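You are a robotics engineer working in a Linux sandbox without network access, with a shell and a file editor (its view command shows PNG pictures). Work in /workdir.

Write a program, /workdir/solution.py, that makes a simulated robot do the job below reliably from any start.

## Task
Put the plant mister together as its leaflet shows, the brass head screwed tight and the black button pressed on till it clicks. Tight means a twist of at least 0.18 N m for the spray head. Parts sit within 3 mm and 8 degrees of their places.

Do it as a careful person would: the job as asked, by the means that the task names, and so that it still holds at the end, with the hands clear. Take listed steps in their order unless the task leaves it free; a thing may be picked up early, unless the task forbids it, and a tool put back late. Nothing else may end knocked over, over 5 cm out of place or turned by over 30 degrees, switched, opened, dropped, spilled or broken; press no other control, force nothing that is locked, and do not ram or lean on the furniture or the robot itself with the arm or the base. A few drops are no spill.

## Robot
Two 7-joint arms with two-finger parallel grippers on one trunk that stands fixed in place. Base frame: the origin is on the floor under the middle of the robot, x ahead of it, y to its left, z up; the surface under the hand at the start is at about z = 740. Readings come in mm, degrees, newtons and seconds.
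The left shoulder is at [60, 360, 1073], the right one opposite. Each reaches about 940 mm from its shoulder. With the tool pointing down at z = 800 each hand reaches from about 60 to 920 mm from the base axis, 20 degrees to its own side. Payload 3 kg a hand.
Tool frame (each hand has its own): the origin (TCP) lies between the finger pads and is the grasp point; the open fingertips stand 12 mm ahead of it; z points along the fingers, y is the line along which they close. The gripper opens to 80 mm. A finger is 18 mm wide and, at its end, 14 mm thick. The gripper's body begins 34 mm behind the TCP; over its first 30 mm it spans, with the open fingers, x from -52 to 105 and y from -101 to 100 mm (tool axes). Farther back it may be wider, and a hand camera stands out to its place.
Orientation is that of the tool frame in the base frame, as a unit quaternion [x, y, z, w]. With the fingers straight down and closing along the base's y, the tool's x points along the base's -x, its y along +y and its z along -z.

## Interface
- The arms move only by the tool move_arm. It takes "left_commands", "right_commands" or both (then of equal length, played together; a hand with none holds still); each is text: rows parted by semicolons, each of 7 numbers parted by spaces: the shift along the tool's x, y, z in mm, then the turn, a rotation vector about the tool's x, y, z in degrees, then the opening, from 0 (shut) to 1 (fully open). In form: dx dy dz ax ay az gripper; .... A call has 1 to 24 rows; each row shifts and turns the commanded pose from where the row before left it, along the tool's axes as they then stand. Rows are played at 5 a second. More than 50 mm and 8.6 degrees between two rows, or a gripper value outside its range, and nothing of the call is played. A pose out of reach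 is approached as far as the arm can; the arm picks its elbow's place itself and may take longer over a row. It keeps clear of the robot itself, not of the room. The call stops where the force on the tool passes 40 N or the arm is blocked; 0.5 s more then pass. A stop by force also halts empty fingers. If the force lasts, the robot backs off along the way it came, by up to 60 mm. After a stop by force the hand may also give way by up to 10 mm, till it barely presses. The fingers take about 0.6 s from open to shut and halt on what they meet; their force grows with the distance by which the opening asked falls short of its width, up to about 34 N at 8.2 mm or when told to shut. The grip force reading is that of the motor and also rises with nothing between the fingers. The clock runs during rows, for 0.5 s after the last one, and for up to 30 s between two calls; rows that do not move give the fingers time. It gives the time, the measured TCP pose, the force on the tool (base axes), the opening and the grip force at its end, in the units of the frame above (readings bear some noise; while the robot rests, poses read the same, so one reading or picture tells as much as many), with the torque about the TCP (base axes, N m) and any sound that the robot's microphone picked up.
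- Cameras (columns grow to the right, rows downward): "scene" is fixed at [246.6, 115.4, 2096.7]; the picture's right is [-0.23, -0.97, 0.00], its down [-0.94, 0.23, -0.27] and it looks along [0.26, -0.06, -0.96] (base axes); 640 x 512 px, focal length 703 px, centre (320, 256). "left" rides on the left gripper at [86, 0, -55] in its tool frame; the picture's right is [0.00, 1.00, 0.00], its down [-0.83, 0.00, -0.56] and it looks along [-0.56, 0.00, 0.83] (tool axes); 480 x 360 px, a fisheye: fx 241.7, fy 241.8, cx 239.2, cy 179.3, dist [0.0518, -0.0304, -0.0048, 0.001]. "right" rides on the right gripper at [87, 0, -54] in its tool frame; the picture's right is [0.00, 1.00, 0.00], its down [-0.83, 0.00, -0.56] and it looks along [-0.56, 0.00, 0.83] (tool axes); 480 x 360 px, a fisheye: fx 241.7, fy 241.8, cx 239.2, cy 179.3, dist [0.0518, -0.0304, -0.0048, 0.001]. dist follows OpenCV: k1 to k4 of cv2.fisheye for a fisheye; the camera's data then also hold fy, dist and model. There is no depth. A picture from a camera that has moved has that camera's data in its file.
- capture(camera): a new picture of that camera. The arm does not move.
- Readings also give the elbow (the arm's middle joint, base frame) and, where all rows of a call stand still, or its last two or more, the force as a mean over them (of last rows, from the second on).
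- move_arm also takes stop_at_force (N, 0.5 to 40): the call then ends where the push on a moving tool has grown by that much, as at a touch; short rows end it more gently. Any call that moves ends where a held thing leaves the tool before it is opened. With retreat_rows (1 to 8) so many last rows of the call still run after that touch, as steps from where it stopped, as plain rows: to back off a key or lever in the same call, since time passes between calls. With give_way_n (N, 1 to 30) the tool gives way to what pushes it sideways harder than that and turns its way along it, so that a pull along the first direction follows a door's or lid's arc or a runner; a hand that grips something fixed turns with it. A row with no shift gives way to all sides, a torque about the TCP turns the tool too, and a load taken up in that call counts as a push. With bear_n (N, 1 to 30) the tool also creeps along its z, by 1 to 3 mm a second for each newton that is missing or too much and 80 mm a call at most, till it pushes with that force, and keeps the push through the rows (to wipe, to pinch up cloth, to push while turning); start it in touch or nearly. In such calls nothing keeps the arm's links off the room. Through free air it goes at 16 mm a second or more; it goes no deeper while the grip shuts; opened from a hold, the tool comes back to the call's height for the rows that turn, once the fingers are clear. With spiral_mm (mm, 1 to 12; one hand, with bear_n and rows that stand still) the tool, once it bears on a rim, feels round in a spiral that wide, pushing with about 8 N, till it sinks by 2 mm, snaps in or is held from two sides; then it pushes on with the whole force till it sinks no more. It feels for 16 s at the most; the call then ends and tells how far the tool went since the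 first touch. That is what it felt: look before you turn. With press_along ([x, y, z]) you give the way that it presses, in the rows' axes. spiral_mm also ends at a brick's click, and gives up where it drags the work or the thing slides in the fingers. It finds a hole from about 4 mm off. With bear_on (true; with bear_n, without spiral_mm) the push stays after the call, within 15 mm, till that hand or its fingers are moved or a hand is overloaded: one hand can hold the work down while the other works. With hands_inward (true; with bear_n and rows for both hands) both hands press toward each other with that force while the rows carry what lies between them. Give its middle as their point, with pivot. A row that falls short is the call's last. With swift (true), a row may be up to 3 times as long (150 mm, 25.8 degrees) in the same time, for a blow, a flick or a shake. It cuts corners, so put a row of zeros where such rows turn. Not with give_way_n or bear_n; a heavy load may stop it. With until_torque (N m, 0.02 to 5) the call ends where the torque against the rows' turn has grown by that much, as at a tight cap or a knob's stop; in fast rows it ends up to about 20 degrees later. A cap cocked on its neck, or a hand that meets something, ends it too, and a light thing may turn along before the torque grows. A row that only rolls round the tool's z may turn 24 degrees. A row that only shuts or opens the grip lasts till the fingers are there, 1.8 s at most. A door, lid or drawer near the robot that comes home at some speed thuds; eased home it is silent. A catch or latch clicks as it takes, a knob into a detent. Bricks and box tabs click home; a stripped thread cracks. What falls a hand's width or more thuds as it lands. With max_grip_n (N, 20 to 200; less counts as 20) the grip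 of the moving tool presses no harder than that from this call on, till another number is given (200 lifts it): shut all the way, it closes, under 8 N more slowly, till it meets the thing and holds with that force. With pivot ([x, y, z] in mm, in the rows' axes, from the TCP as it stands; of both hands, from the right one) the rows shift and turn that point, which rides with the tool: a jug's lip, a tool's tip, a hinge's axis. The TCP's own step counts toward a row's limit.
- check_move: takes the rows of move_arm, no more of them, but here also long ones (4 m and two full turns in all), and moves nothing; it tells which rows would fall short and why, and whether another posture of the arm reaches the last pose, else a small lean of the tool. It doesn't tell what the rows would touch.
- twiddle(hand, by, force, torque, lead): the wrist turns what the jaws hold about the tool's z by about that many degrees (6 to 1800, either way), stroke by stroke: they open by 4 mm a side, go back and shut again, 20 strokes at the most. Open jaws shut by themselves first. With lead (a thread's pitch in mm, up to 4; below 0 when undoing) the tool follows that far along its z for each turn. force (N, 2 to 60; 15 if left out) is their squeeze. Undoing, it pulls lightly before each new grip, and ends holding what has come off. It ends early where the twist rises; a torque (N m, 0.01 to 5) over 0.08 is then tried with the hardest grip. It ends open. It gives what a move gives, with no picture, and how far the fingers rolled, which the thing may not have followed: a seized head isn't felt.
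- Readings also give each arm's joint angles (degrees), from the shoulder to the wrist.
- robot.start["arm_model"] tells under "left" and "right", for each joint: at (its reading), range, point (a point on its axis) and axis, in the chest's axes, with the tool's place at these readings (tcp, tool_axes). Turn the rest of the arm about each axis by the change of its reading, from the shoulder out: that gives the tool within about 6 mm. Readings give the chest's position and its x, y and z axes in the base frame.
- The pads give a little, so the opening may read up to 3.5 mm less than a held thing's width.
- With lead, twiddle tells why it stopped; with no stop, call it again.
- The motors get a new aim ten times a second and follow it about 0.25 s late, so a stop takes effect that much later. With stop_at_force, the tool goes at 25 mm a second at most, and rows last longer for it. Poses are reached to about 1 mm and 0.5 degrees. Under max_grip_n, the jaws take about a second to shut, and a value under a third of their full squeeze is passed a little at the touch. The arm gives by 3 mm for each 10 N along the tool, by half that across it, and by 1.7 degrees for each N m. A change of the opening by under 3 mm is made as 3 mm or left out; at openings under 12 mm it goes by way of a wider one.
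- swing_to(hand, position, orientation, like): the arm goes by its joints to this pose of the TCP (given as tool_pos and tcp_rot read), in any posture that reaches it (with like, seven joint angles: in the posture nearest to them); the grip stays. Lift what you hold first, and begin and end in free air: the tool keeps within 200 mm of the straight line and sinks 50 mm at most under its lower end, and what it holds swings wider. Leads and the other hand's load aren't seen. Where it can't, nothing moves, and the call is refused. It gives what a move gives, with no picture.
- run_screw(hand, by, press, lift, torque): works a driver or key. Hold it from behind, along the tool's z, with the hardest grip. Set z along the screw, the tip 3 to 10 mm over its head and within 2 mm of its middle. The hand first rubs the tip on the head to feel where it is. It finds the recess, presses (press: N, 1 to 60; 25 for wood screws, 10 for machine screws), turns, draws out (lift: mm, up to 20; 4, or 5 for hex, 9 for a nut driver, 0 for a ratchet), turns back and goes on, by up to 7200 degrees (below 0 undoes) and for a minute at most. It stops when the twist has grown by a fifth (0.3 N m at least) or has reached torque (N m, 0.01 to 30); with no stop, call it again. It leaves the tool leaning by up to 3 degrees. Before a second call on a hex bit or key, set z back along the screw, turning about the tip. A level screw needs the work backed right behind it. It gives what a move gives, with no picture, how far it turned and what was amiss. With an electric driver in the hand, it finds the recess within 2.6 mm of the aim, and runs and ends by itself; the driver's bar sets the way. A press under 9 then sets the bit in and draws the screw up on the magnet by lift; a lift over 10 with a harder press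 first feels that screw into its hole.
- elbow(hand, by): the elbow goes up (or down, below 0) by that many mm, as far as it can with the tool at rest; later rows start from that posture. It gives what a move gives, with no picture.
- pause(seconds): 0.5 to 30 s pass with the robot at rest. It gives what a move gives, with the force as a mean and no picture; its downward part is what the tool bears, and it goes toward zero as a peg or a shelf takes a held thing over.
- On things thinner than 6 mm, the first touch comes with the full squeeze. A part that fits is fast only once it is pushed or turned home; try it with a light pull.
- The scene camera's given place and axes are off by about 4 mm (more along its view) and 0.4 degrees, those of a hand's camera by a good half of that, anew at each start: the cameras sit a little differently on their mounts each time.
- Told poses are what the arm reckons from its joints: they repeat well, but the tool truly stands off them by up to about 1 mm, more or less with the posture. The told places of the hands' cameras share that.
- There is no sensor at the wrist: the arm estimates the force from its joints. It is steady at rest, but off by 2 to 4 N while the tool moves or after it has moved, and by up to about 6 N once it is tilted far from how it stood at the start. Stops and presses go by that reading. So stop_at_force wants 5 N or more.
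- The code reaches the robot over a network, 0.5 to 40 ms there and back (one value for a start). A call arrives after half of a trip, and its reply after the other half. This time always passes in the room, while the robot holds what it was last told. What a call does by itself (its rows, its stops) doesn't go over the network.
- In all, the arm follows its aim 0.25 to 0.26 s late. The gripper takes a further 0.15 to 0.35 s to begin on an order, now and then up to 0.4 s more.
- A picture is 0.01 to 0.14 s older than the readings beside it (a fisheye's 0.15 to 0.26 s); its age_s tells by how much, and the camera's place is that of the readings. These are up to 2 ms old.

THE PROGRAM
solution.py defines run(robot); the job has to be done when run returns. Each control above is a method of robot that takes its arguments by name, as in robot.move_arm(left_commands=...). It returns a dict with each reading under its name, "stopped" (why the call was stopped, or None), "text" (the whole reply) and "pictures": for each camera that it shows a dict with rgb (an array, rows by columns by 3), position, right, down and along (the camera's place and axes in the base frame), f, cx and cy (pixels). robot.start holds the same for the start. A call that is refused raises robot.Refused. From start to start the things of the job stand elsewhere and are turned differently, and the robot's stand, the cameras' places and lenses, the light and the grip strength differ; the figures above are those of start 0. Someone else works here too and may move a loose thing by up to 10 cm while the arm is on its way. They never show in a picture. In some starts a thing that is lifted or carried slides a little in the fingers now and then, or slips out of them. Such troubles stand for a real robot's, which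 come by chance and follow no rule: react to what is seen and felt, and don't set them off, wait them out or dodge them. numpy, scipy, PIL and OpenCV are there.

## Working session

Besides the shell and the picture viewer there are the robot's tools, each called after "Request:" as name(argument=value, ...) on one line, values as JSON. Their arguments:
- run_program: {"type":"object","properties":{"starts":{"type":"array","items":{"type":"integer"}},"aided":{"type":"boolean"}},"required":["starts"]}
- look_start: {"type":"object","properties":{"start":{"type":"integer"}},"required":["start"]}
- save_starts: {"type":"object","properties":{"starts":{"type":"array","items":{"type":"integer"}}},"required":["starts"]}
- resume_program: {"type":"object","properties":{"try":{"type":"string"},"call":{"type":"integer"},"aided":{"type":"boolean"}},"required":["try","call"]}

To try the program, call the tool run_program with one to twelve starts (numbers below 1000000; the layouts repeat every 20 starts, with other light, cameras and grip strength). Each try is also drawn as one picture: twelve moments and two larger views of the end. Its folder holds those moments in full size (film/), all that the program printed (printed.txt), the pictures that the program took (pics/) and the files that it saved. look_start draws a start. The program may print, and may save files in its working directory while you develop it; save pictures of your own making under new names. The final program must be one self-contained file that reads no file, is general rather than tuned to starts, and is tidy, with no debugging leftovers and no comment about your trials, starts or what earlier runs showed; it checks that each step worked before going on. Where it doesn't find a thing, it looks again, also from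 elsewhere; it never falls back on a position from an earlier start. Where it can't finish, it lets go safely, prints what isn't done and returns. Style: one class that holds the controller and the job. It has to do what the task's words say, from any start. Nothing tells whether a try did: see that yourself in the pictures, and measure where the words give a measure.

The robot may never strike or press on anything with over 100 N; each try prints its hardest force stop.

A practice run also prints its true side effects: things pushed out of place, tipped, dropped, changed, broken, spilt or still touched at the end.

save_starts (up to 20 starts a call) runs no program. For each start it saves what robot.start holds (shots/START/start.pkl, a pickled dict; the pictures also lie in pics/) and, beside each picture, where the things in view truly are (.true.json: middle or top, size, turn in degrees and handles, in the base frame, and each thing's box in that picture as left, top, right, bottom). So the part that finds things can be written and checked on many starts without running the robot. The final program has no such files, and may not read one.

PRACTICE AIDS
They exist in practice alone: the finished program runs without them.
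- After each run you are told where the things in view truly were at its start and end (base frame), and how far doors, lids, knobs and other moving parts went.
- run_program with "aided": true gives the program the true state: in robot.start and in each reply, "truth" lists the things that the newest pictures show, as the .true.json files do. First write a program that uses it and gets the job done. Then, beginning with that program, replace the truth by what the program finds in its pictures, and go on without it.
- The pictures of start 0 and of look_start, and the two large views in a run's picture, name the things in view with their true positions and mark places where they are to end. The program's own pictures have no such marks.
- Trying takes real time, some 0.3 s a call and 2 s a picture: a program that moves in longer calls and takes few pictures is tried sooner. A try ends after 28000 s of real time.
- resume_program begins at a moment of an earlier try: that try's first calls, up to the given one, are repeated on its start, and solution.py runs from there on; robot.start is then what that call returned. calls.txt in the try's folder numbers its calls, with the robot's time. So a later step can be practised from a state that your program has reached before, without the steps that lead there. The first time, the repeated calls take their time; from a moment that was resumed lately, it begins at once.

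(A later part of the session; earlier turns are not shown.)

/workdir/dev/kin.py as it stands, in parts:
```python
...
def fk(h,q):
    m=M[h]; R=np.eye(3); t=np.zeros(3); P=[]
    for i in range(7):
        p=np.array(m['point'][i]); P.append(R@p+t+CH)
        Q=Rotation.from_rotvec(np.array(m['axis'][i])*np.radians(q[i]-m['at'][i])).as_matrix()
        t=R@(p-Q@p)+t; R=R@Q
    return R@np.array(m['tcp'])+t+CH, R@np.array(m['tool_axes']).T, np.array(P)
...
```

```bash
cd /workdir; sed -n 700,1000p dev/main.py
```

```text
        return [place for place in places if place.score >= (0.28 if views[0].before else 0.35)]

    def find_rack(self, views, region):
        """The rack is where a barrel, a spring and a plunger stand in a row."""
        best = 1.1
        for barrel, plunger in product(*(search(views, name, region, PARTS[name].rest, floor=RACK_RIM)
                                         for name in ('barrel', 'plunger'))):
            if abs(apart(barrel.base, plunger.base) - 2 * RACK_PITCH) < 12:
                middle = raised((barrel.base + plunger.base) / 2, PARTS['spring'].rest)
                spring = fit_part(views, 'spring', middle, (6, 6, 0), RACK_RIM)
                if barrel.score + spring.score + plunger.score > best:
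                    best = barrel.score + spring.score + plunger.score
                    self.rack = SimpleNamespace(centre=spring.base, yaw=bearing(plunger.base - barrel.base))

    def examine(self, hand, name):
        """Looks at a part from close by and from three sides, to tell how it rests."""
        points, clearance, views = corners(self.pieces(name)), self.obstacles(), []
        middle = points.mean(0)
        spot = middle + (SHOULDER[hand] - middle) * max(1 - REACH / apart(middle, SHOULDER[hand]), 0)
        self.opening[hand] = 1.0
        for yaw in bearing(middle - SHOULDER[hand]) + np.array([-80, 0, 80]):
            height = headroom(clearance, hand_points(spot * [1, 1, 0], yaw, 0, 80), points[:, 2].max() + 55)
            self.travel(hand, raised(spot, height - TABLE), yaw)
            views.append(self.look(hand))
        if not self.find(views, name, apart(GRID, middle) < max(0.7 * PARTS[name].length, 40)):
            self.mistaken.append(middle)
            raise RuntimeError(f'the {name} is not where it seemed to be')
        if name == 'head':
            self.track(views, name, 2)

    def sits(self, views, name):
        """Whether a part shows at its place on the bottle; at another height it would seem to be off the axis."""
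        if name in ('bottle', 'spring'):
            return True
        floor = self.top(name) + 1 if name in RACKED else 0
        seat = raised(self.at['bottle'], self.stack.get(name, PARTS[name].seat))
        place = fit_part(views, name, seat, (12, 12, 0), floor)
        return place.score > 0.25 and apart(place.base, self.at['bottle']) < 7

    def check_spring(self, hand):
        """Looks straight down the barrel, from several sides if need be, and notes whether the spring is in it."""
        self.stack.pop('spring', None)
        mouth = raised(self.at['bottle'], self.top())
        for turn in (80, 120, -80):
            yaw = bearing(mouth - SHOULDER[hand]) + turn * INWARD[hand]
            self.travel(hand, raised(mouth - tool_axes(yaw) @ self.cameras[hand].mount, TRAVEL - TABLE), yaw)
            if coil_light(self.look(hand), mouth) > 0.08:
                self.add_to_stack('spring')
                return True
        return False

    def top(self, but=None):
        """The height of the assembly."""
        return max(height + PARTS[name].length for name, height in self.stack.items() if name != but)

    # Planning

    def obstacles(self, *without):
        """Gives a function that tells the clearance of points from everything on the table but these things; where
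        they lie inside something, it is negative."""
        tops = np.maximum(self.leaflet, 160.0 * self.clutter)
        tops[self.on_rack(GRID)] = 0 if 'rack' in without else RACK_TOP
        for name in set(self.at) - set(without):
            pieces = [points for points, _ in self.pieces(name)]
            if name == 'head':
                nozzle = self.at[name] + NOZZLE_HEIGHT * self.up[name] + 4 * UP
                pieces += [nozzle + np.outer([d, d + 4], unit(self.nozzle)) for d in np.arange(20, NOZZLE_REACH - 4, 4)]
            for points in pieces:
                inside = apart(GRID, points.mean(0)) < apart(points, points.mean(0)).max() + 2
                tops[inside] = np.maximum(tops[inside], points[:, 2].max() - TABLE)
        rows, columns, levels = np.nonzero(tops[..., None] > np.arange(0, 270, CELL))
        tree = cKDTree(GRID[rows, columns] + (levels[:, None] + 1) * CELL * UP)

        def clearance(points):
            below = ndimage.map_coordinates(tops, ((points - GRID[0, 0])[:, :2] / CELL).T, order=0)
            height = (points[:, 2] - TABLE - below)[below > 0].min(initial=0)
            return height or min(tree.query(points, distance_upper_bound=30)[0].min(), 30)
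        return clearance

    def choose_hand(self, *places):
        return min(SHOULDER, key=lambda hand: max(apart(place, SHOULDER[hand]) for place in places))

    def standing_grips(self, name, heading):
        """The grips on a part that stands upright. The head's nozzle passes between the fingers or points at one.
        A hand that leans one way reaches farther; the other way, it carries its wrist higher."""
        part = PARTS[name]
        for yaw, lean in product(heading + np.arange(-100, 101, 4.0), (0, FAR_LEAN, HIGH_LEAN)):
            skew = abs(wrap(self.nozzle - yaw, 180)) if name == 'head' else 0
            extra = NOZZLE_REACH - part.width / 2 if skew >= 88 else 0
            if skew <= 40 or extra:
                yield SimpleNamespace(yaw=yaw, lean=lean, upright=lean, width=part.width + extra, gap=26,
                                      shift=(part.grip + abs(lean) / 8) * UP + extra / 2 * unit(self.nozzle),
                                      cost=(abs(yaw - heading / 2) + skew) / 20 + abs(lean))

    def toppled_grips(self, name, support):
        """The grips on a toppled part. The best let the hand hold it upright; the next best let it roll the part
        toward upright and put it down at the lean `release`; the others only serve to lay it elsewhere."""
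        part, axis = PARTS[name], self.up[name]
        slant, ways = tilt(axis), []
        if name in ('head', 'button') or slant > 90 - LEAST_LEAN:
            sides = (120, 135, 225, 240) if name == 'head' else range(0, 360, 15)  # clear of the nozzle
            turns = [180] if slant < 175 else self.nozzle - bearing(axis) + np.array(sides)
            level = 11 if name == 'button' and slant < 135 else 6
            ways += [(turn, lean, level, None, min(lean + slant, MOST_LEAN), 2 + lean / 15)
                     for turn in turns for lean in (LEAST_LEAN, LEAST_LEAN / 2, 0)]
        else:
            ways += [(180, min(90 - slant, 0), part.grip, min(slant, 90), None, 0)]
            ways += [(0, 0, part.grip, -slant, None, 0)] * int(slant < 45)
        for lean in (0, -25, 25, 45) if 45 <= slant < 175 else ():
            levels = (6,) if name == 'head' else (6, part.length / 2, part.grip)
            cost = 4 + abs(lean) / 30
            ways += [(turn, lean, level, None, lean, cost) for turn in (0, 180) for level in levels]
            skewed = (50, 130, 230, 310) if name == 'barrel' else (90, 270) if part.length < 66 else ()
            ways += [(turn, lean, part.length * (0.7 if turn % 90 else 0.5), None, lean, cost + 3) for turn in skewed]
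        for turn, lean, level, upright, release, cost in ways:
            shift = level * axis
            shift[2] = max(shift[2], support + 1 - hand_points(0, 0, lean, 0)[:, 2].min() - self.at[name][2])
            width = 2 * np.interp(level + np.arange(-7, 8), *part.profile.T).max() - 0.5
            if turn % 180 and slant < 175:
                cosine, sine = abs(unit(turn)[:2])
                width = (width + 18 * sine) / cosine if turn % 90 else part.length
            yield SimpleNamespace(yaw=bearing(axis) + turn, lean=lean, upright=upright, release=release, width=width,
                                  gap=16, shift=shift, cost=cost - shift[2] / 30)

    def choose_grip(self, hand, name):
        """The grip with the most room for the hand. Its `upright` is the lean that then holds the part upright."""
        heading, support = bearing(self.at[name] - SHOULDER[hand]), corners(self.pieces(name))[:, 2].min()
        clearance = self.obstacles(name, *['rack'] * int(support > TABLE + RACK_TOP - 3))
        standing = tilt(self.up[name]) < 2
        grips = []
        for grip in self.standing_grips(name, heading) if standing else self.toppled_grips(name, support):
            tcp = self.at[name] + grip.shift
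            grip.yaw, grip.opening = unwind(hand, tcp, grip.yaw, grip.lean), min(grip.width + grip.gap, 80)
            if grip.yaw is None:
                continue
            grip.room = clearance(hand_points(tcp, grip.yaw, grip.lean, grip.opening))
            wrist_room = clearance(wrist_points(hand, tcp, grip.yaw, grip.lean))
            for room, plenty in ((grip.room, 22 if standing else 10), (wrist_room, 10)):
                grip.cost += 10 * (room < 3) - min(room, plenty)
            grip.cost += 12 * sum(abs(grip.yaw - old.yaw) + abs(grip.lean - old.lean) < 12 for old in self.tried)
            grips.append(grip)
        if not grips:
            raise RuntimeError(f'the {name} is out of reach')
        return min(grips, key=lambda grip: grip.cost)

    def choose_hold(self, base, clearance):
        """The heading from which the left hand has the most room to hold a bottle from the side, and that room."""
        options = []
        for offset in range(-50, -19, 5):
            heading = bearing(base - SHOULDER['left']) + offset
            room = min(clearance(hand_points(raised(base, HOLD_HEIGHT) - back * unit(heading), heading, HOLD_LEAN, 80))
                       for back in (7, 30, 55))
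            options.append((min(room, 25) - abs(offset + 30) / 20, heading, room))
        return max(options)[1:]

    def workable(self, base, clearance, margin):
        """Whether both hands reach a bottle here, with room to turn the head and to hold the bottle."""
        if not all(470 < apart(base, shoulder) < REACH - margin for shoulder in SHOULDER.values()):
            return False
        ring = raised(base, CROWN_GRIP + 35) + 110 * unit(np.arange(0, 360, 10))
        return min(clearance(ring), self.choose_hold(base, clearance)[1]) > 12 + margin / 2

    def free_spots(self, name):
        """Places on the bare table, the best first: away from other things, and near the part."""
        bare = ndimage.minimum_filter(ndimage.uniform_filter(self.wood, 15), 15) > 0.5
        bare |= apart(GRID, self.at[name]) < 60
        spots = GRID[::5, ::5][bare[::5, ::5]]
        spots = spots[(abs(spots[:, 0] - 600) <= 100) & (abs(spots[:, 1]) < 280)]
        others = [base for other, base in self.at.items() if other != name]
        others += [self.rack.centre + d * unit(self.rack.yaw) for d in (-65, 0, 65)]
        gaps = np.min([apart(spots, other) for other in others], 0)
        order = np.argsort(apart(spots, self.at[name]) / 5 - np.minimum(gaps, 140))
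        return spots[order][gaps[order] > 85]

    def spot_for(self, turn, lean):
        """A free place where the held part can be put down and taken up again by its top, and the hand's yaw for
        putting it down: about `turn` from the heading."""
        name, hand = self.held.name, self.held.hand
        clearance, top = self.obstacles(name), self.held.offset + PARTS[name].grip * self.held.axis
        for least, spot, slack in product((25, 12, 6), self.free_spots(name), (0, -25, 25)):
            tcp = spot + 15 * UP
            yaw = unwind(hand, tcp, bearing(spot - SHOULDER[hand]) + turn + slack, lean)
            if yaw is not None and apart(spot, SHOULDER[hand]) < REACH:
                axes = tool_axes(yaw, lean)
                again = hand_points(raised(tcp + axes @ top, 15), bearing(axes @ self.held.axis) + 180, 0, 40)
                if clearance(np.vstack([hand_points(tcp, yaw, lean, 80), again])) > least:
                    return spot, yaw
        raise RuntimeError(f'there is no room to put the {name} down')

    # Handling

    def reach_for(self, hand, name):
        """Hovers over a part until two looks agree on its place. Gives the grip to take it with."""
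        for _ in range(6):
            self.make_room(hand)
            if name in self.handled:
                self.examine(hand, name)
            grip, nozzle = self.choose_grip(hand, name), self.nozzle
            self.opening[hand] = grip.opening / 80
            self.travel(hand, raised(self.at[name] + grip.shift, TRAVEL - TABLE), grip.yaw, grip.lean)
            if name in self.handled:
                return grip
            for height in (TRAVEL - TABLE, (self.at[name] + grip.shift)[2] - TABLE + 45):
                expected = self.at[name]
                self.move(hand, raised(expected + grip.shift, height), grip.yaw, grip.lean, **caution(grip.room))
                if not self.track([self.look(hand)], name):
                    self.survey()
                    break
                if apart(self.at[name], expected) > 8 or abs(wrap(self.nozzle - nozzle)) > 8:
                    break
            else:
                return grip
        raise RuntimeError(f'the {name} does not stay in one place')

    def pick(self, hand, name):
        """Shuts the fingers on a part, which centres it between them, and notes how they hold it."""
        grip = self.reach_for(hand, name)
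        tcp = self.at[name] + grip.shift
        self.tried.append(grip)
        self.move(hand, tcp + 20 * UP, grip.yaw, grip.lean, within=0.8, **caution(grip.room))
        self.handled.add(name)
        self.move(hand, tcp, grip.yaw, grip.lean, step=2 if caution(grip.room) else 10, stop_at_force=15)
        width = self.jaws(hand, 0)
        if abs(width - grip.width) > 4:
            self.jaws(hand, grip.opening)
            raise RuntimeError(f'the fingers shut to {width:.0f} mm on the {name}')
        self.tried = []
        into_tool = self.axes(hand).T
        offset = into_tool @ (tcp - self.tcp(hand)) * [1, 0, 1] - into_tool @ grip.shift
        self.held = SimpleNamespace(name=name, hand=hand, grip=grip, width=width, offset=offset,
                                    axis=into_tool @ self.up[name])

    def holds(self, hand):
        return self.held is not None and self.held.hand == hand and abs(self.width(hand) - self.held.width) < 5

    def grip_for(self, base, yaw, lean):
        """Where the TCP has to be for the held part to be at this base."""
        return base - tool_axes(yaw, lean) @ self.held.offset

    def carry(self, goal, yaw):
        """Takes the held part through the air at its grip's lean, no higher than the things on the way need."""
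        hand, lean = self.held.hand, self.held.grip.lean
        start = self.tcp(hand)
        load = (corners(self.load())[::7] - start) @ self.axes(hand)
        swept = [[x, y, 0] + points for x, y, turn in np.linspace([*start[:2], self.yaw[hand]], [*goal[:2], yaw], 16)
                 for points in (hand_points(0, turn, lean, self.width(hand)), load @ tool_axes(turn, lean).T)]
        height = headroom(self.obstacles(self.held.name), np.vstack(swept), max(start[2], goal[2]))
        self.move(hand, raised(start, height - TABLE), step=25)
        self.move(hand, raised(goal, height - TABLE), yaw, lean, step=25)
        if height > goal[2]:
            self.move(hand, goal, yaw, lean, step=25)

    def let_go(self, rise):
        """Opens the hand and takes it up; a hand that leans far first backs out from under the nozzle."""
        hand = self.held.hand
        beneath = self.held.name == 'head' and self.angles(hand)[1] > 30
        self.jaws(hand, 80 if beneath else self.width(hand) + 20)
        self.held = None
        if beneath:
            self.move(hand, self.tcp(hand) - 35 * self.axes(hand)[:, 2], within=15, step=15)
        self.move(hand, self.tcp(hand) + rise * UP, within=15)

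    def set_down(self, base, yaw, lean):
        name, hand = self.held.name, self.held.hand
        self.at[name], self.up[name] = base, tool_axes(yaw, lean) @ self.held.axis
        tcp = self.grip_for(base, yaw, lean)
        above = tcp + (25 + self.floor(name)) * UP
        self.carry(above, yaw)
        self.move(hand, above, yaw, lean)
        self.glide(hand, tcp - UP, yaw, lean, step=5, stop_at_force=8)
        self.let_go(45)

    def upright_pose(self, base):
        """The yaw and lean at which the hand holds its part upright over this place."""
        hand, lean = self.held.hand, self.held.grip.upright
        heading = bearing(base - SHOULDER[hand])
        return heading / 2 if FAR_LEAN <= lean <= HIGH_LEAN else heading + SIDEWAYS * INWARD[hand], lean

    def lay_out(self):
        """Puts the held part on a free place: rolled toward upright, or else with its top toward the shoulder."""
        name, hand, grip = self.held.name, self.held.hand, self.held.grip
        turn = SIDEWAYS * INWARD[hand] if grip.release > grip.lean else grip.yaw + 180 - bearing(self.up[name])
        spot, yaw = self.spot_for(turn, grip.release)
        axes = tool_axes(yaw, grip.release)
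        base = axes @ self.held.offset
        points = np.vstack([corners(slices(name, base, axes @ self.held.axis)), hand_points(0, yaw, grip.release, 0)])
        self.set_down(spot + base - points[:, 2].min() * UP, yaw, grip.release)

    def take(self, name):
        """Picks a part up so that the hand can hold it upright; where it rests badly, it is first put down better."""
        for _ in range(5):
            self.pick(self.choose_hand(self.at[name], self.at['bottle']), name)
            if self.held.grip.upright is not None:
                return
            self.lay_out()
        raise RuntimeError(f'the {name} does not come to rest where the hand can take it')

    # The job

    def stand_bottle(self):
        """Moves the bottle where it can't be worked on as it rests."""
```

```bash
cd /workdir; sed -n 1000,1250p dev/main.py; cat mkdrop.sh; cat dev/drop.py; cat dev/tail.py
```

```text
        """Moves the bottle where it can't be worked on as it rests."""
        clearance = self.obstacles('bottle', *RACKED, 'head')
        if tilt(self.up['bottle']) < 4 and self.workable(self.at['bottle'], clearance, 0):
            return
        spot = next((spot for spot in self.free_spots('bottle') if self.workable(spot, clearance, 15)), None)
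        if spot is None:
            raise RuntimeError('there is no room to work on the bottle')
        self.take('bottle')
        hand = self.held.hand
        self.set_down(spot, *self.upright_pose(spot))
        self.up['bottle'] = UP
        self.move(hand, self.tcp(hand), lean=0)
        if not self.track([self.look(hand)], 'bottle'):
            raise RuntimeError('the bottle does not stand where it was put')

    def aim(self):
        """Brings the held part over the bottle, and gives the hand's yaw and lean for lowering it."""
        hand, height = self.held.hand, self.top() + 22 + PARTS[self.held.name].profile[0, 1]
        for _ in range(5):
            expected = self.at['bottle']
            yaw, lean = self.upright_pose(expected)
            self.carry(self.grip_for(raised(expected, height), yaw, lean), yaw)
            view = self.look(hand)
            if not self.track([view], 'bottle'):
                self.survey()
                self.make_room(hand)
            elif apart(self.at['bottle'], expected) < 6:
                pump = [piece for piece in self.pieces('bottle') if piece[1] != GREEN]
                if pump:  # its outline is more exact than that of the clear wall
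                    self.at['bottle'] = fit([view], pump, self.at['bottle'], (4, 4, 0), NECK_TOP + 1).base
                return yaw, lean
        raise RuntimeError('the bottle does not stay in one place')

    def lower(self, yaw, lean):
        """Lowers the held part onto the assembly; where it meets a rim, it tries again a little beside that."""
        hand, name = self.held.hand, self.held.name
        release, entry = PARTS[name].release, self.top()
        for x, y in ((0, 0), (1.8, 0), (-1.8, 0), (0, 1.5), (0, -1.5), (3.5, 0), (-3.5, 0), (5, 0), (-5, 0)):
            foot = self.grip_for(self.at['bottle'] + tool_axes(yaw) @ [x, y, 0], yaw, lean)
            self.move(hand, foot + (entry + 10) * UP, yaw, lean, within=0.6)
            reply = self.glide(hand, foot + release * UP, yaw, lean, step=5, stop_at_force=10)
            if not self.holds(hand):
                raise RuntimeError(f'the {name} slipped out')
            height = self.tcp(hand)[2] - foot[2]
            if name == 'button':
                if not clicked(reply):
                    reply = self.play(hand, [STILL] * 8, bear_n=20)
                if clicked(reply):
                    return
            elif height < release + 10:
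                return
            self.move(hand, self.tcp(hand) + (entry + 10 - height) * UP, within=15)
        raise RuntimeError(f'the {name} does not go on')

    def fit_on(self, name):
        """Takes a part to the bottle, and makes sure that it sits there."""
        if name == 'barrel':
            self.stand_bottle()
            self.handled.discard('bottle')
        self.take(name)
        part, hand, gripped = PARTS[name], self.held.hand, self.held.grip.yaw
        self.lower(*self.aim())
        self.add_to_stack(name)
        self.let_go(self.top() + 35 - part.release - part.grip)
        self.move(hand, self.tcp(hand), lean=0)
        if name == 'head':
            self.nozzle += self.yaw[hand] - gripped
        if not (self.check_spring(hand) if name == 'spring' else self.sits([self.look(hand)], name)):
            raise RuntimeError(f'the {name} does not seem to sit on the bottle')

    def over_head(self, yaw):
        """Hovers with the right hand over the assembly until it is seen to be right below."""
        self.opening['right'] = 0.75
        for _ in range(4):
            expected = self.at['bottle']
            if apart(self.tcp('right'), expected) > 30:
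                self.travel('right', raised(expected, 190), yaw)
            elif abs(self.yaw['right'] - yaw) > 30:
                self.roll('right', self.yaw['right'] - yaw)
            self.move('right', raised(expected, 190), yaw, 0)
            if not self.track([self.look('right')], 'bottle'):
                raise RuntimeError('the bottle is not under the hand')
            if apart(self.at['bottle'], expected) < 12:
                return
        raise RuntimeError('the bottle does not stay in one place')

    def grip_head(self, yaw, press):
        """Grips the head with the palm on the plunger, then goes deeper by `press` for the arm to bear down."""
        self.move('right', raised(self.at['bottle'], CROWN_GRIP), yaw, 0, step=15)
        self.play('right', [STILL] * 4, bear_n=6)
        width = self.jaws('right', 0)
        if not 25 < width < 39:
            raise RuntimeError(f'the fingers shut to {width:.0f} mm on the head')
        self.play('right', [[0, 0, press, 0, 0, 0]])

    def leave_head(self):
        self.jaws('right', 60)
        self.move('right', self.tcp('right') + 55 * UP, within=15)

    def run_down(self, goal):
        """Turns the head, pressed down, past the end of its thread until the nozzle points toward `goal`."""
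        self.make_room('right')
        for _ in range(16):
            heading = bearing(self.at['bottle'] - SHOULDER['right'])
            expected = self.nozzle
            yaw = heading + 100 + wrap(expected - heading - 100, 180)
            self.over_head(yaw)
            lag = wrap(self.nozzle - expected)
            self.turned -= lag
            left = max(THREAD_TURN - self.turned, 0)
            left += (self.nozzle - left - goal + 15) % 360 - 15
            if left < 15 and self.turned > THREAD_TURN - 15:
                return
            if abs(wrap(lag, 180)) > 20:
                continue
            self.grip_head(yaw, 2)
            self.roll('right', min(left, 180, yaw - heading + 105))
            self.turned += yaw - self.yaw['right']
            self.nozzle -= yaw - self.yaw['right']
            self.stack['head'] = np.interp(self.turned, (0, THREAD_TURN), (PARTS['head'].seat, HEAD_DOWN))
            self.leave_head()
        raise RuntimeError('the head does not follow the hand')

    def hold_bottle(self, heading):
        """Grips the bottle from the side with the left hand, its wrist turned over. Gives the head's height."""
        self.make_room('left')
        self.park('left')
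        self.opening['left'] = 1.0
        base, forward = self.at['bottle'], unit(heading)
        outward = unit(bearing(base - SHOULDER['left']))
        stage = raised(SHOULDER['left'] + max(apart(base, SHOULDER['left']) - 30, 580) * outward, 350)
        self.swing('left', stage, heading, HOLD_LEAN, HOLD_POSTURE)
        self.hold = SimpleNamespace(stage=stage, back=raised(base, HOLD_HEIGHT) - 55 * forward)
        self.move('left', self.hold.back + 140 * UP, heading, HOLD_LEAN)
        self.move('left', self.hold.back + 30 * UP, heading, HOLD_LEAN, step=20)
        view = self.look('left')
        seen = fit([view], self.pieces('bottle'), base, (8, 8, 3))
        if seen.score < 0.3 or apart(seen.base, base) > 8:
            raise RuntimeError('the bottle is not in front of the hand')
        self.move('left', self.hold.back, heading, HOLD_LEAN, step=15)
        self.move('left', raised(base, HOLD_HEIGHT) - 7 * forward, heading, HOLD_LEAN, step=15)
        width = self.jaws('left', 0)
        if abs(width - 56) > 5:
            raise RuntimeError(f'the fingers shut to {width:.0f} mm on the bottle')
        home = seen.base + HEAD_DOWN * UP
        return (fit([view], slices('head', home, bores=False), home, (1, 1, 10)).base - seen.base)[2]

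    def release_bottle(self):
        self.jaws('left', 80)
        if self.tcp('left')[2] < self.hold.back[2] + 130:
            self.move('left', raised(self.hold.back, self.tcp('left')[2] - TABLE), step=15)
            self.move('left', self.hold.back + 140 * UP)
        self.move('left', self.hold.stage)
        self.swing('left', PARK['left'], 0.0, 0.0, PARK_POSTURE)
        self.hold = None

    def torque(self, *rows):
        """Plays rows with the right hand. Gives the twist between the hands, as the mean of their readings."""
        reply = self.play('right', rows)
        if reply['stopped']:
            raise RuntimeError(f'the right hand was stopped: {reply["stopped"]}')
        return (reply['right_moment'][2] - reply['left_moment'][2]) / 2

    def twist(self):
        """Turns the head on the held bottle, and gives the highest torque that the hands felt.

        Where the pads slip, a finger comes to push the nozzle; the palm on the plunger keeps the head centred.
        """
        heading = bearing(self.at['bottle'] - SHOULDER['right'])
        self.over_head(heading + 60 + wrap(self.nozzle + 138 - heading - 60))
        yaw = self.yaw['right'] + wrap(self.nozzle + 138 - self.yaw['right'])
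        slack = np.mean([self.torque(STILL) for _ in range(3)])
        self.grip_head(yaw, 6)
        felt = twist = 0.0
        for _ in range(13):
            before, felt = felt, self.torque([0, 0, 0, 0, 0, 3], STILL, STILL) - slack
            twist = max(twist, (before + felt) / 2)
            if twist > FIRM:
                break
        self.nozzle -= min(yaw - self.yaw['right'], 8 if twist > TIGHT else 36)
        self.leave_head()
        return twist

    def screw(self):
        heading, _ = self.choose_hold(self.at['bottle'], self.obstacles('bottle'))
        self.run_down(heading + 55)
        height = self.hold_bottle(heading)
        twist = self.twist()
        self.park('right')
        self.release_bottle()
        if twist < TIGHT or height > HEAD_DOWN + 3.5:
            self.turned = THREAD_TURN - 180
            raise RuntimeError(f'the head is {height - HEAD_DOWN:.0f} mm over its seat and took {twist:.2f} N m')
        self.tight = True

    def clear_hands(self):
        """Lets go of everything, where it is safe, and takes the hands away."""
        if any(map(self.holds, SHOULDER)):
            self.set_down(self.at[self.held.name], self.held.grip.yaw, self.held.grip.lean)
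        self.held = None
        for hand in ('right', 'left'):
            if hand == 'left' and self.hold:
                self.release_bottle()
            self.jaws(hand, max(self.width(hand) + 10, 30) if self.tcp(hand)[2] < TRAVEL - 5 else 80)
            self.park(hand)

    def remaining(self):
        """The steps that are still to be done, in the leaflet's order."""
        return [step for step in STEPS if not (self.tight if step == 'screwing' else step in self.stack)]

    def assemble(self):
        failures, in_sight = Counter(), False
        while self.remaining():
            step = self.remaining()[0]
            try:
                if not in_sight:
                    if failures:
                        self.clear_hands()
                    self.survey()
                    in_sight = True
                elif step == 'screwing':
                    self.screw()
                else:
                    self.fit_on(step)
            except RuntimeError as trouble:
                failures[step] += 1 if in_sight else TRIES / 3
                if failures[step] >= TRIES:
                    raise
                print(f'Trying again: {trouble}.')
                in_sight = False

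    def run(self):
        try:
            self.assemble()
            print('The mister is put together.')
        except RuntimeError as trouble:
            undone = ', '.join(STEPS[step] for step in self.remaining()) or 'the last check'
            print(f'Stopped: {trouble}. Not done: {undone}.')
        try:
            self.clear_hands()
        except RuntimeError as trouble:
            print(f'The hands are not clear: {trouble}.')


def run(robot):
    Mister(robot).run()
#!/bin/sh
cat /workdir/dev/main.py /workdir/dev/tail.py /workdir/dev/drop.py > /workdir/solution.py
echo "LATE = (); SEED, HEIGHT, SIDE, LEAN, PEEK = 0, (50, 110), (5, 25), (0, 0), False; $1" >> /workdir/solution.py


class Drop(Dev):
    def __init__(self, robot):
        super().__init__(robot)
        self.rng = np.random.default_rng(int(self.tcp('left').sum() * 10) + SEED); self.todo = set(DROPS); self.late = set(LATE)
    def carry(self, goal, yaw):
        name, hand = self.held.name, self.held.hand
        if name in self.todo:
            self.todo.remove(name); h = self.rng.uniform(*HEIGHT)
            self.move(hand, self.tcp(hand) + h * UP, step=25)
            self.glide(hand, self.tcp(hand) + self.rng.uniform(*SIDE) * unit(bearing(goal - self.tcp(hand)) + self.rng.uniform(-60, 60)), lean=self.rng.uniform(*LEAN))
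            self.jaws(hand, self.width(hand) + 25); self.call(self.robot.pause, seconds=2); self.held = None
            raise RuntimeError(f'{name} dropped')
        super().carry(goal, yaw)
    def lower(self, yaw, lean):
        name, hand = self.held.name, self.held.hand
        if name in self.late:
            self.late.remove(name); foot = self.grip_for(self.at['bottle'], yaw, lean)
            self.move(hand, foot + (self.top() + 10) * UP, yaw, lean, within=0.6); self.move(hand, foot + (self.top() + self.rng.uniform(-4, 6)) * UP, yaw, lean)
            self.jaws(hand, self.width(hand) + 25); self.call(self.robot.pause, seconds=2); self.held = None
            raise RuntimeError(f'{name} dropped late')
        super().lower(yaw, lean)
    def screw(self):
        if not PEEK: self.tight = True; return
        super().screw()

def run(robot):
    job = Drop(robot)
    try:
        job.run()
        job.verdict()
    finally:
        pickle.dump(job.log, open('log.pkl', 'wb'))
        open('dev.txt', 'w').write('\n'.join(job.lines) + '\n')


import pickle, traceback, copy
NAMES = dict(bottle='mister bottle', barrel='pump barrel', spring='pump spring', plunger='pump plunger', head='spray head', button='thumb button', holder='pump parts holder')
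np.set_printoptions(precision=1, suppress=True, linewidth=200)

EMPTY_PEEK = False; AREAS = []; _dark = coil_light
def coil_light(view, mouth):
    AREAS.append(round(float(_dark(view, mouth)), 3)); return AREAS[-1]

_axis = button_axis; SOCKETS = []
def button_axis(views, middle, axis):
    for view in views:
        f = (view.eye - middle) @ axis / np.linalg.norm(view.eye - middle); end = middle + np.sign(f) * 7.5 * axis
        a, b = (np.median(sample(view.colour, project(view, end + r * circle(axis)))[..., 1]) for r in (2, 8.5)); SOCKETS.append(f'{f:.2f}:{a - b:.2f}')
    return _axis(views, middle, axis)

class Dev(Mister):
    def __init__(self, robot):
        self.log = []; self.truth = {}; self.lines = []
        super().__init__(robot)
        self.note(robot.start, 'start')
    def note(self, rep, kind):
        tr = {k: t for t in rep.get('truth') or [] for k, v in NAMES.items() if t['name'] == v}
        self.truth.update(tr)
        tag = '/'.join(f.name for f in traceback.extract_stack() if f.filename.endswith('solution.py') and f.name not in ('run', 'note', 'call', 'attempt', 'assemble', 'play', '<module>'))
        self.log.append(dict(n=len(self.log), kind=kind, tag=tag, truth=tr, stopped=rep.get('stopped'), heard=rep.get('heard'), text=rep.get('text'), pictures=rep.get('pictures'),
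                             state={k: copy.copy(v) for k, v in vars(self).items() if k not in ('robot', 'log', 'truth', 'lines', 'readings')},
                             held=self.held and dict(vars(self.held)), stack=dict(self.stack), at=dict(self.at), nozzle=self.nozzle, turned=self.turned,
                             **{k: v for k, v in self.readings.items() if k.startswith(('left_', 'right_', 'time'))}))
    def call(self, control, **a):
        rep = super().call(control, **a)
        self.note(rep, 'capture' if 'camera' in a else 'pause' if 'seconds' in a else 'swing' if 'like' in a else 'move')
        return rep
    def say(self, *a): self.lines.append(f'{len(self.log) - 1} ' + ' '.join(str(v) for v in a))
    def true(self, name):
        t = self.truth[name]; p = np.array([*t['centre'][:2], t['foot_top_z'][0]], float)
        return p - 11 * unit(t['yaw'] + 180) if name == 'head' else p
    def identify(self, views):
        m = super().identify(views)
        if self.truth: self.say('survey', m, {k: round(float(apart(v, self.true(k)))) for k, v in self.at.items() if k in self.truth}, 'nozzle', wrap(self.nozzle - self.truth['head']['yaw'] - 180))
        return m
    def find(self, views, name, region):
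        r = super().find(views, name, region)
        if self.truth and name in self.handled and name in self.at:
            t = self.truth[name]; c = np.array(t['centre']) - (11 * unit(t['yaw'] + 180) if name == 'head' and t['tilt'] < 90 else 0)
            self.say('find', name, len(views), r, 'tilt', round(tilt(self.up[name])), 'b', round(bearing(self.up[name])), 'true', t['tilt'], 'err', self.at[name] + PARTS[name].length / 2 * self.up[name] - c, 'at', c.round(), *SOCKETS); SOCKETS.clear()
        return r
    def choose_grip(self, hand, name):
        g = super().choose_grip(hand, name)
        if name in self.handled: self.say('grip', hand, name, 'yaw', round(g.yaw), 'lean', g.lean, 'upright', g.upright and round(g.upright), 'release', getattr(g, 'release', None), 'w', round(g.width), 'room', round(g.room))
        return g
    def pick(self, hand, name):
        super().pick(hand, name)
        if self.truth: self.say('pick', hand, name, 'w', self.width(hand), 'inhand err', self.held.offset - self.axes(hand).T @ (self.true(name) - self.tcp(hand)))
    def lower(self, yaw, lean):
        target = self.at['bottle']; n = len(self.log); name, hand = self.held.name, self.held.hand
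        if self.truth: self.say('aim', name, 'err', (tool_axes(yaw).T @ (target - self.true('bottle')))[:2], 'inhand err', self.held.offset - self.axes(hand).T @ (self.true(name) - self.tcp(hand)))
        super().lower(yaw, lean)
        self.say('lowered', name, 'calls', len(self.log) - n, 'stops', sum(bool(e['stopped']) for e in self.log[n:]))
    def sits(self, views, name):
        r = super().sits(views, name)
        if self.truth and name not in ('bottle', 'spring'):
            q = fit_part(views, name, raised(self.at['bottle'], self.stack.get(name, PARTS[name].seat)), (12, 12, 0), self.top(name) + 1 if name in RACKED else 0); base, score = q.base, q.score
            self.say('sits', name, r, round(score, 2), round(apart(base, self.at['bottle']), 1), 'true', self.true(name)[2] - TABLE, self.truth[name]['tilt'])
        return r
    def over_head(self, yaw):
        e = self.nozzle
        super().over_head(yaw)
        if self.truth: self.say('over', round(self.turned), 'lag', round(wrap(self.nozzle - e)), 'nozzle err', round(wrap(self.nozzle - self.truth['head']['yaw'] - 180)), 'xy', self.axes('right').T @ (self.at['bottle'] - self.true('bottle')), 'h', self.true('head')[2] - TABLE, 'rel', (self.truth['head']['yaw'] - self.truth['bottle']['yaw']) % 360)
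    def hold_bottle(self, heading):
        h = super().hold_bottle(heading); self.say('hold', round(heading), 'height', round(h, 1), 'w', self.width('left')); return h
    def twist(self):
        n = len(self.log); r = super().twist()
        if self.truth:
            rel = [(e['truth']['head']['yaw'] - e['truth']['bottle']['yaw']) % 360 for e in self.log[n:] if 'head' in e['truth'] and 'bottle' in e['truth']]
            self.say('twist', round(r, 2), 'calls', len(self.log) - n, 'head went', wrap(rel[0] - rel[-1]), 'grip', max(e['right_gripper_force'] for e in self.log[n:]), 'h', self.true('head')[2] - TABLE)
        return r
    def fit_on(self, name):
        super().fit_on(name)
        if name == 'barrel' and EMPTY_PEEK:
            hand = min(SHOULDER, key=lambda h: apart(self.tcp(h), self.at['bottle']))
            mouth = raised(self.at['bottle'], self.top()); yaw = bearing(mouth - SHOULDER[hand]) + 80 * INWARD[hand]
            self.travel(hand, raised(mouth - tool_axes(yaw) @ self.cameras[hand].mount, TRAVEL - TABLE), yaw)
            self.say('area empty', coil_light(self.look(hand), mouth))
    def check_spring(self, hand):
        AREAS.clear(); r = super().check_spring(hand); self.say('area spring', r, AREAS); return r
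    def verdict(self):
        if not self.truth: return
        b = self.true('bottle')
        self.say('END', {k: (round(apart(self.true(k), b), 1), self.true(k)[2] - TABLE, self.truth[k]['tilt']) for k in PARTS})

def run(robot):
    job = Dev(robot)
    try:
        job.run()
        job.verdict()
    finally:
        pickle.dump(job.log, open('log.pkl', 'wb'))
        open('dev.txt', 'w').write('\n'.join(job.lines) + '\n')
```

```bash
cd /workdir; ls runs | tail -20; d=$(ls -d runs/049*107*); ls $d; cat $d/printed.txt; sed -n 140,200p $d/calls.txt | cut -c1-220; cat dev/t41.py; cat dev/kin.py
```

```text
048_start71
048_start74
048_start80
048_start81
048_start82
048_start9
049_start104
049_start105
049_start106
049_start107
049_start108
049_start109
049_start110
049_start111
049_start112
049_start113
050_start106
050_start107
051_start107
052_start107
calls.txt
film
film.png
pics
printed.txt
solution.py
Trying again: the right hand was stopped: stopped in row 5 (right hand): the held thing left the tool; the commanded pose is now the measured one.
Trying again: the right hand was stopped: stopped in row 4 (right hand): the arm was blocked (forearm on something outside); the commanded pose is now the measured one.
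Trying again: the right hand fell 122 mm short.
Trying again: the right hand fell 122 mm short.
Trying again: the right hand fell 122 mm short.
Stopped: the right hand fell 122 mm short. Not done: the head put on, the head screwed tight, the button clicked on.
The hands are not clear: the right hand fell 122 mm short.
140 195.6 s pause
141 195.7 s capture
142 196.6 s move_arm
143 199.4 s move_arm
144 200.5 s move_arm
145 201.5 s pause
146 201.6 s capture
147 205.8 s move_arm
148 210.4 s move_arm
149 211.3 s move_arm
150 213.7 s move_arm
151 214.6 s move_arm
152 215.9 s move_arm
153 217.6 s move_arm
154 219.7 s move_arm
155 221.9 s move_arm
156 223.5 s move_arm
157 224.5 s move_arm
158 225.4 s move_arm
159 226.1 s move_arm
160 226.8 s move_arm
161 227.6 s move_arm
162 228.7 s move_arm
163 229.8 s move_arm
164 230.8 s move_arm
165 231.9 s move_arm
166 233.4 s move_arm
167 236.4 s move_arm
168 238.6 s swing_to
169 239.3 s move_arm
170 242.0 s move_arm
171 243.0 s pause
172 243.0 s capture
173 244.4 s move_arm
174 245.4 s pause
175 245.4 s capture
176 248.6 s move_arm
177 249.3 s move_arm
178 251.9 s move_arm
179 252.9 s pause
180 252.9 s capture
181 254.3 s move_arm
182 255.3 s pause
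183 255.3 s capture
184 271.0 s move_arm
185 272.6 s move_arm
186 273.6 s pause
187 273.6 s capture
188 275.2 s move_arm
189 277.9 s move_arm
190 279.4 s move_arm
191 280.4 s pause
192 280.4 s capture
193 282.2 s move_arm
194 284.9 s move_arm
195 286.4 s move_arm
196 287.4 s pause
197 287.5 s capture
198 292.1 s move_arm
199 294.9 s move_arm
200 296.6 s move_arm
from t5 import *
import glob,os,sys
from scipy.spatial.transform import Rotation as Ro
def wrist(e,h,am):
    a=am[h]; p=np.array(a['point'][5],float); ax=np.array(a['axis'][5],float)
    for k in range(4,-1,-1):
        R=Ro.from_rotvec(np.array(a['axis'][k])*np.radians(e[h+'_joint angles'][k]-a['at'][k])); p=R.apply(p-a['point'][k])+a['point'][k]; ax=R.apply(ax)
    return p+[0,0,1073],ax
import pickle
am=pickle.load(open('/workdir/shots/0/start.pkl','rb'))['arm_model']
if __name__=='__main__':
  for r in sorted(sum([glob.glob(f'/workdir/runs/{p}_start*') for p in sys.argv[1:]],[])):
    if not os.path.exists(r+'/log.pkl'): continue
    L=load(r); best=None; T={}
    for i,e in enumerate(L):
        T.update(e['truth'])
        if 'plunger' in e['stack'] and 'pick' in e['tag']:
            for h in ('left','right'):
                w,ax=wrist(e,h,am); top=np.array([*T['bottle']['centre'][:2],912.]); d=top-w; s=d@ax; rad=np.linalg.norm(d-s*ax)
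                score=np.hypot(rad,max(abs(s)-100,0))
                if best is None or score<best[0]: best=(score,i,h,round(s),round(rad),round(d[2]),e['truth'].get('plunger',{}).get('centre'),(e['stopped'] or '')[20:60])
    if best and best[0]<85: print(os.path.basename(r),*best[1:])
import pickle, numpy as np
from scipy.spatial.transform import Rotation
from scipy.optimize import least_squares
d=pickle.load(open('/workdir/shots/0/start.pkl','rb')); M=d['arm_model']; CH=np.array(d['chest position'])
def axes(yaw, lean=0.0): return Rotation.from_euler('ZY', [yaw, 180 + lean], degrees=True).as_matrix()
def unit(a): return np.array([np.cos(np.radians(a)),np.sin(np.radians(a)),0])
def fk(h,q):
    m=M[h]; R=np.eye(3); t=np.zeros(3); P=[]
    for i in range(7):
        p=np.array(m['point'][i]); P.append(R@p+t+CH)
        Q=Rotation.from_rotvec(np.array(m['axis'][i])*np.radians(q[i]-m['at'][i])).as_matrix()
        t=R@(p-Q@p)+t; R=R@Q
    return R@np.array(m['tcp'])+t+CH, R@np.array(m['tool_axes']).T, np.array(P)
def ik(h,p,R,q0,w=0.02):
    lo,hi=np.array(M[h]['range']).T
    def f(q):
        a,B,_=fk(h,q); return np.r_[a-p,3*Rotation.from_matrix(R.T@B).as_rotvec(degrees=True),w*(q-q0)]
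    s=least_squares(f,np.clip(q0,lo+3,hi-3),bounds=(lo+2,hi-2)); return s.x,np.linalg.norm(s.fun[:6])
```

```bash
cd /workdir; cat runs/052_start107/solution.py | head -30; cat runs/05[012]_start107/printed.txt | cut -c1-900; sed -n 1,3p runs/049_start107/calls.txt; cp runs/052_start107/solution.py solution.py
```

```text
import numpy as np
def run(robot):
    s=robot.start
    print({k:s[k] for k in s if k.startswith('right_') and 'force' not in k and 'moment' not in k}, s.get('stopped'), s['text'].split('right_elbow')[-1][:400])
The mister is put together.
{'right_tool_pos': [481.2, 240.2, 888.4], 'right_tcp_rot': [0.824, -0.361, 0.401, 0.176], 'right_width': 79.9, 'right_joint angles': [62.7, 64.8, 8.9, 49.1, -53.4, 95.0, -54.9], 'right_elbow': [196.0, -69.0, 1134.0]} None : [196.0, -69.0, 1134.0]
right hand out of reach, approached as far as the arm can: row 1 (row 1: the arm would meet the other arm; short by 30.0 mm and 0.0 degrees)
right joints allow a turn about the tool's z of: [160.0, -150.0]
chest position: [-0.0, -0.1, 1073.1]
chest axes: [[1.0, 0.0, 0.0], [0.0, 1.0, 0.0], [0.0, 0.0, 1.0]]
hardest press of base, trunk or arm so far: 45 N
stops so far: 2
{'right_tool_pos': [500.2, 219.6, 754.5], 'right_tcp_rot': [0.823, -0.361, 0.401, 0.176], 'right_width': 37.0, 'right_joint angles': [61.0, 79.0, 8.2, 42.4, -55.1, 88.1, -51.1], 'right_elbow': [208.0, -69.0, 1053.0]} None : [208.0, -69.0, 1053.0]
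right joints allow a turn about the tool's z of: [170.0, -160.0]
chest position: [-0.1, -0.2, 1073.1]
chest axes: [[1.0, 0.0, 0.0001], [0.0, 1.0, 0.0001], [-0.0001, -0.0001, 1.0]]
hardest press of base, trunk or arm so far: 45 N
stops so far: 2
1 1.7 s move_arm
2 2.7 s move_arm
3 3.7 s pause
```

Request:
resume_program(try="049_start107", call=158, aided=true)

```text
start 107: the program ran to its end; ended at 225 s after 0 calls; force stops 0; side effects: mister head is still touched; picture: runs/053_start107/film.png
truly, at the start (base frame, mm): mister bottle middle [598.0, -101.0, 797.0], turned 15.0 degrees; pump barrel middle [519.0, 89.0, 807.0], turned -67.0 degrees; pump spring middle [536.0, 43.0, 788.0], turned -67.0 degrees; pump plunger middle [555.0, -3.0, 793.0], turned -67.0 degrees; spray head middle [640.0, -324.0, 756.0], turned 3.0 degrees; thumb button middle [711.0, -131.0, 748.0], turned -47.0 degrees; corner post middle [487.0, -460.0, 819.0], turned 0.0 degrees; corner post middle [487.0, -510.0, 819.0], turned -90.0 degrees; clear pane middle [637.0, -469.0, 803.0], turned 0.0 degrees; clear pane middle [637.0, -513.0, 803.0], turned 0.0 degrees; corner post middle [487.0, -560.0, 819.0], turned -90.0 degrees; clear pane middle [637.0, -557.0, 803.0], turned 0.0 degrees; corner post middle [487.0, -610.0, 819.0], turned -180.0 degrees; clear pane middle [637.0, -601.0, 803.0], turned 0.0 degrees; post holder middle [487.0, -535.0, 753.0], turned -90.0 degrees; pane holder middle [637.0, -535.0, 753.0], turned -90.0 degrees
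truly, at the end (base frame, mm): mister bottle middle [538.0, -161.0, 797.0], turned 12.0 degrees; pump barrel middle [537.0, -162.0, 811.0], turned -77.0 degrees; pump spring middle [536.0, -163.0, 834.0], turned -50.0 degrees; pump plunger middle [537.0, -162.0, 881.0], turned -81.0 degrees; spray head middle [658.0, -250.0, 794.0], turned -86.0 degrees; thumb button middle [711.0, -131.0, 748.0], turned -47.0 degrees; clear pane middle [637.0, -469.0, 803.0], turned 0.0 degrees; clear pane middle [637.0, -513.0, 803.0], turned 0.0 degrees; corner post middle [487.0, -460.0, 819.0], turned 0.0 degrees; mister leaflet middle [892.0, -107.0, 873.0], turned -90.0 degrees; pane holder middle [637.0, -535.0, 753.0], turned -90.0 degrees; clear pane middle [637.0, -557.0, 803.0], turned 0.0 degrees; corner post middle [487.0, -510.0, 819.0], turned -90.0 degrees; post holder middle [487.0, -535.0, 753.0], turned -90.0 degrees; pump parts holder middle [536.0, 43.0, 761.0], turned -67.0 degrees; clear pane middle [637.0, -601.0, 803.0], turned 0.0 degrees
{'right_tool_pos': [658.5, -258.5, 794.1], 'right_tcp_rot': [0.666, 0.714, -0.146, 0.159], 'right_width': 30.8, 'right_joint angles': [49.3, 44.9, -36.4, 109.9, 1.2, 38.6, 105.2], 'right_elbow': [273.0, -187.0, 1250.0]} None : [273.0, -187.0, 1250.0]
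right joints allow a turn about the tool's z of: [40.0, -350.0]
the right forearm leant on something, up to 8 N
chest position: [-0.0, -0.1, 1073.1]
chest axes: [[1.0, 0.0, 0.0], [0.0, 1.0, 0.0], [0.0, 0.0, 1.0]]
hardest press of base, trunk or arm so far: 40 N
stops so far: 1
```

```bash
cd /workdir/dev; python3 - <<'E'
from kin import *
q=np.array([49.3, 44.9, -36.4, 109.9, 1.2, 38.6, 105.2])
p,R,P=fk('right',q); np.set_printoptions(precision=1,suppress=True); print(p,R,P,sep='\n')
print(Rotation.from_quat([0.666, 0.714, -0.146, 0.159]).as_matrix())
E
```

```text
[ 658.7 -258.5  794.4]
[[-0.1  1.   0. ]
 [ 0.9  0.1 -0.4]
 [-0.4  0.  -0.9]]
[[  60.  -360.  1073.1]
 [  60.  -360.  1073.1]
 [ 205.4 -190.9 1297. ]
 [ 273.3 -187.2 1250.1]
 [ 568.5 -198.   991.4]
 [ 568.5 -198.   991.4]
 [ 655.4 -216.3  885. ]]
[[-0.1  1.   0. ]
 [ 0.9  0.1 -0.4]
 [-0.4  0.  -0.9]]
```

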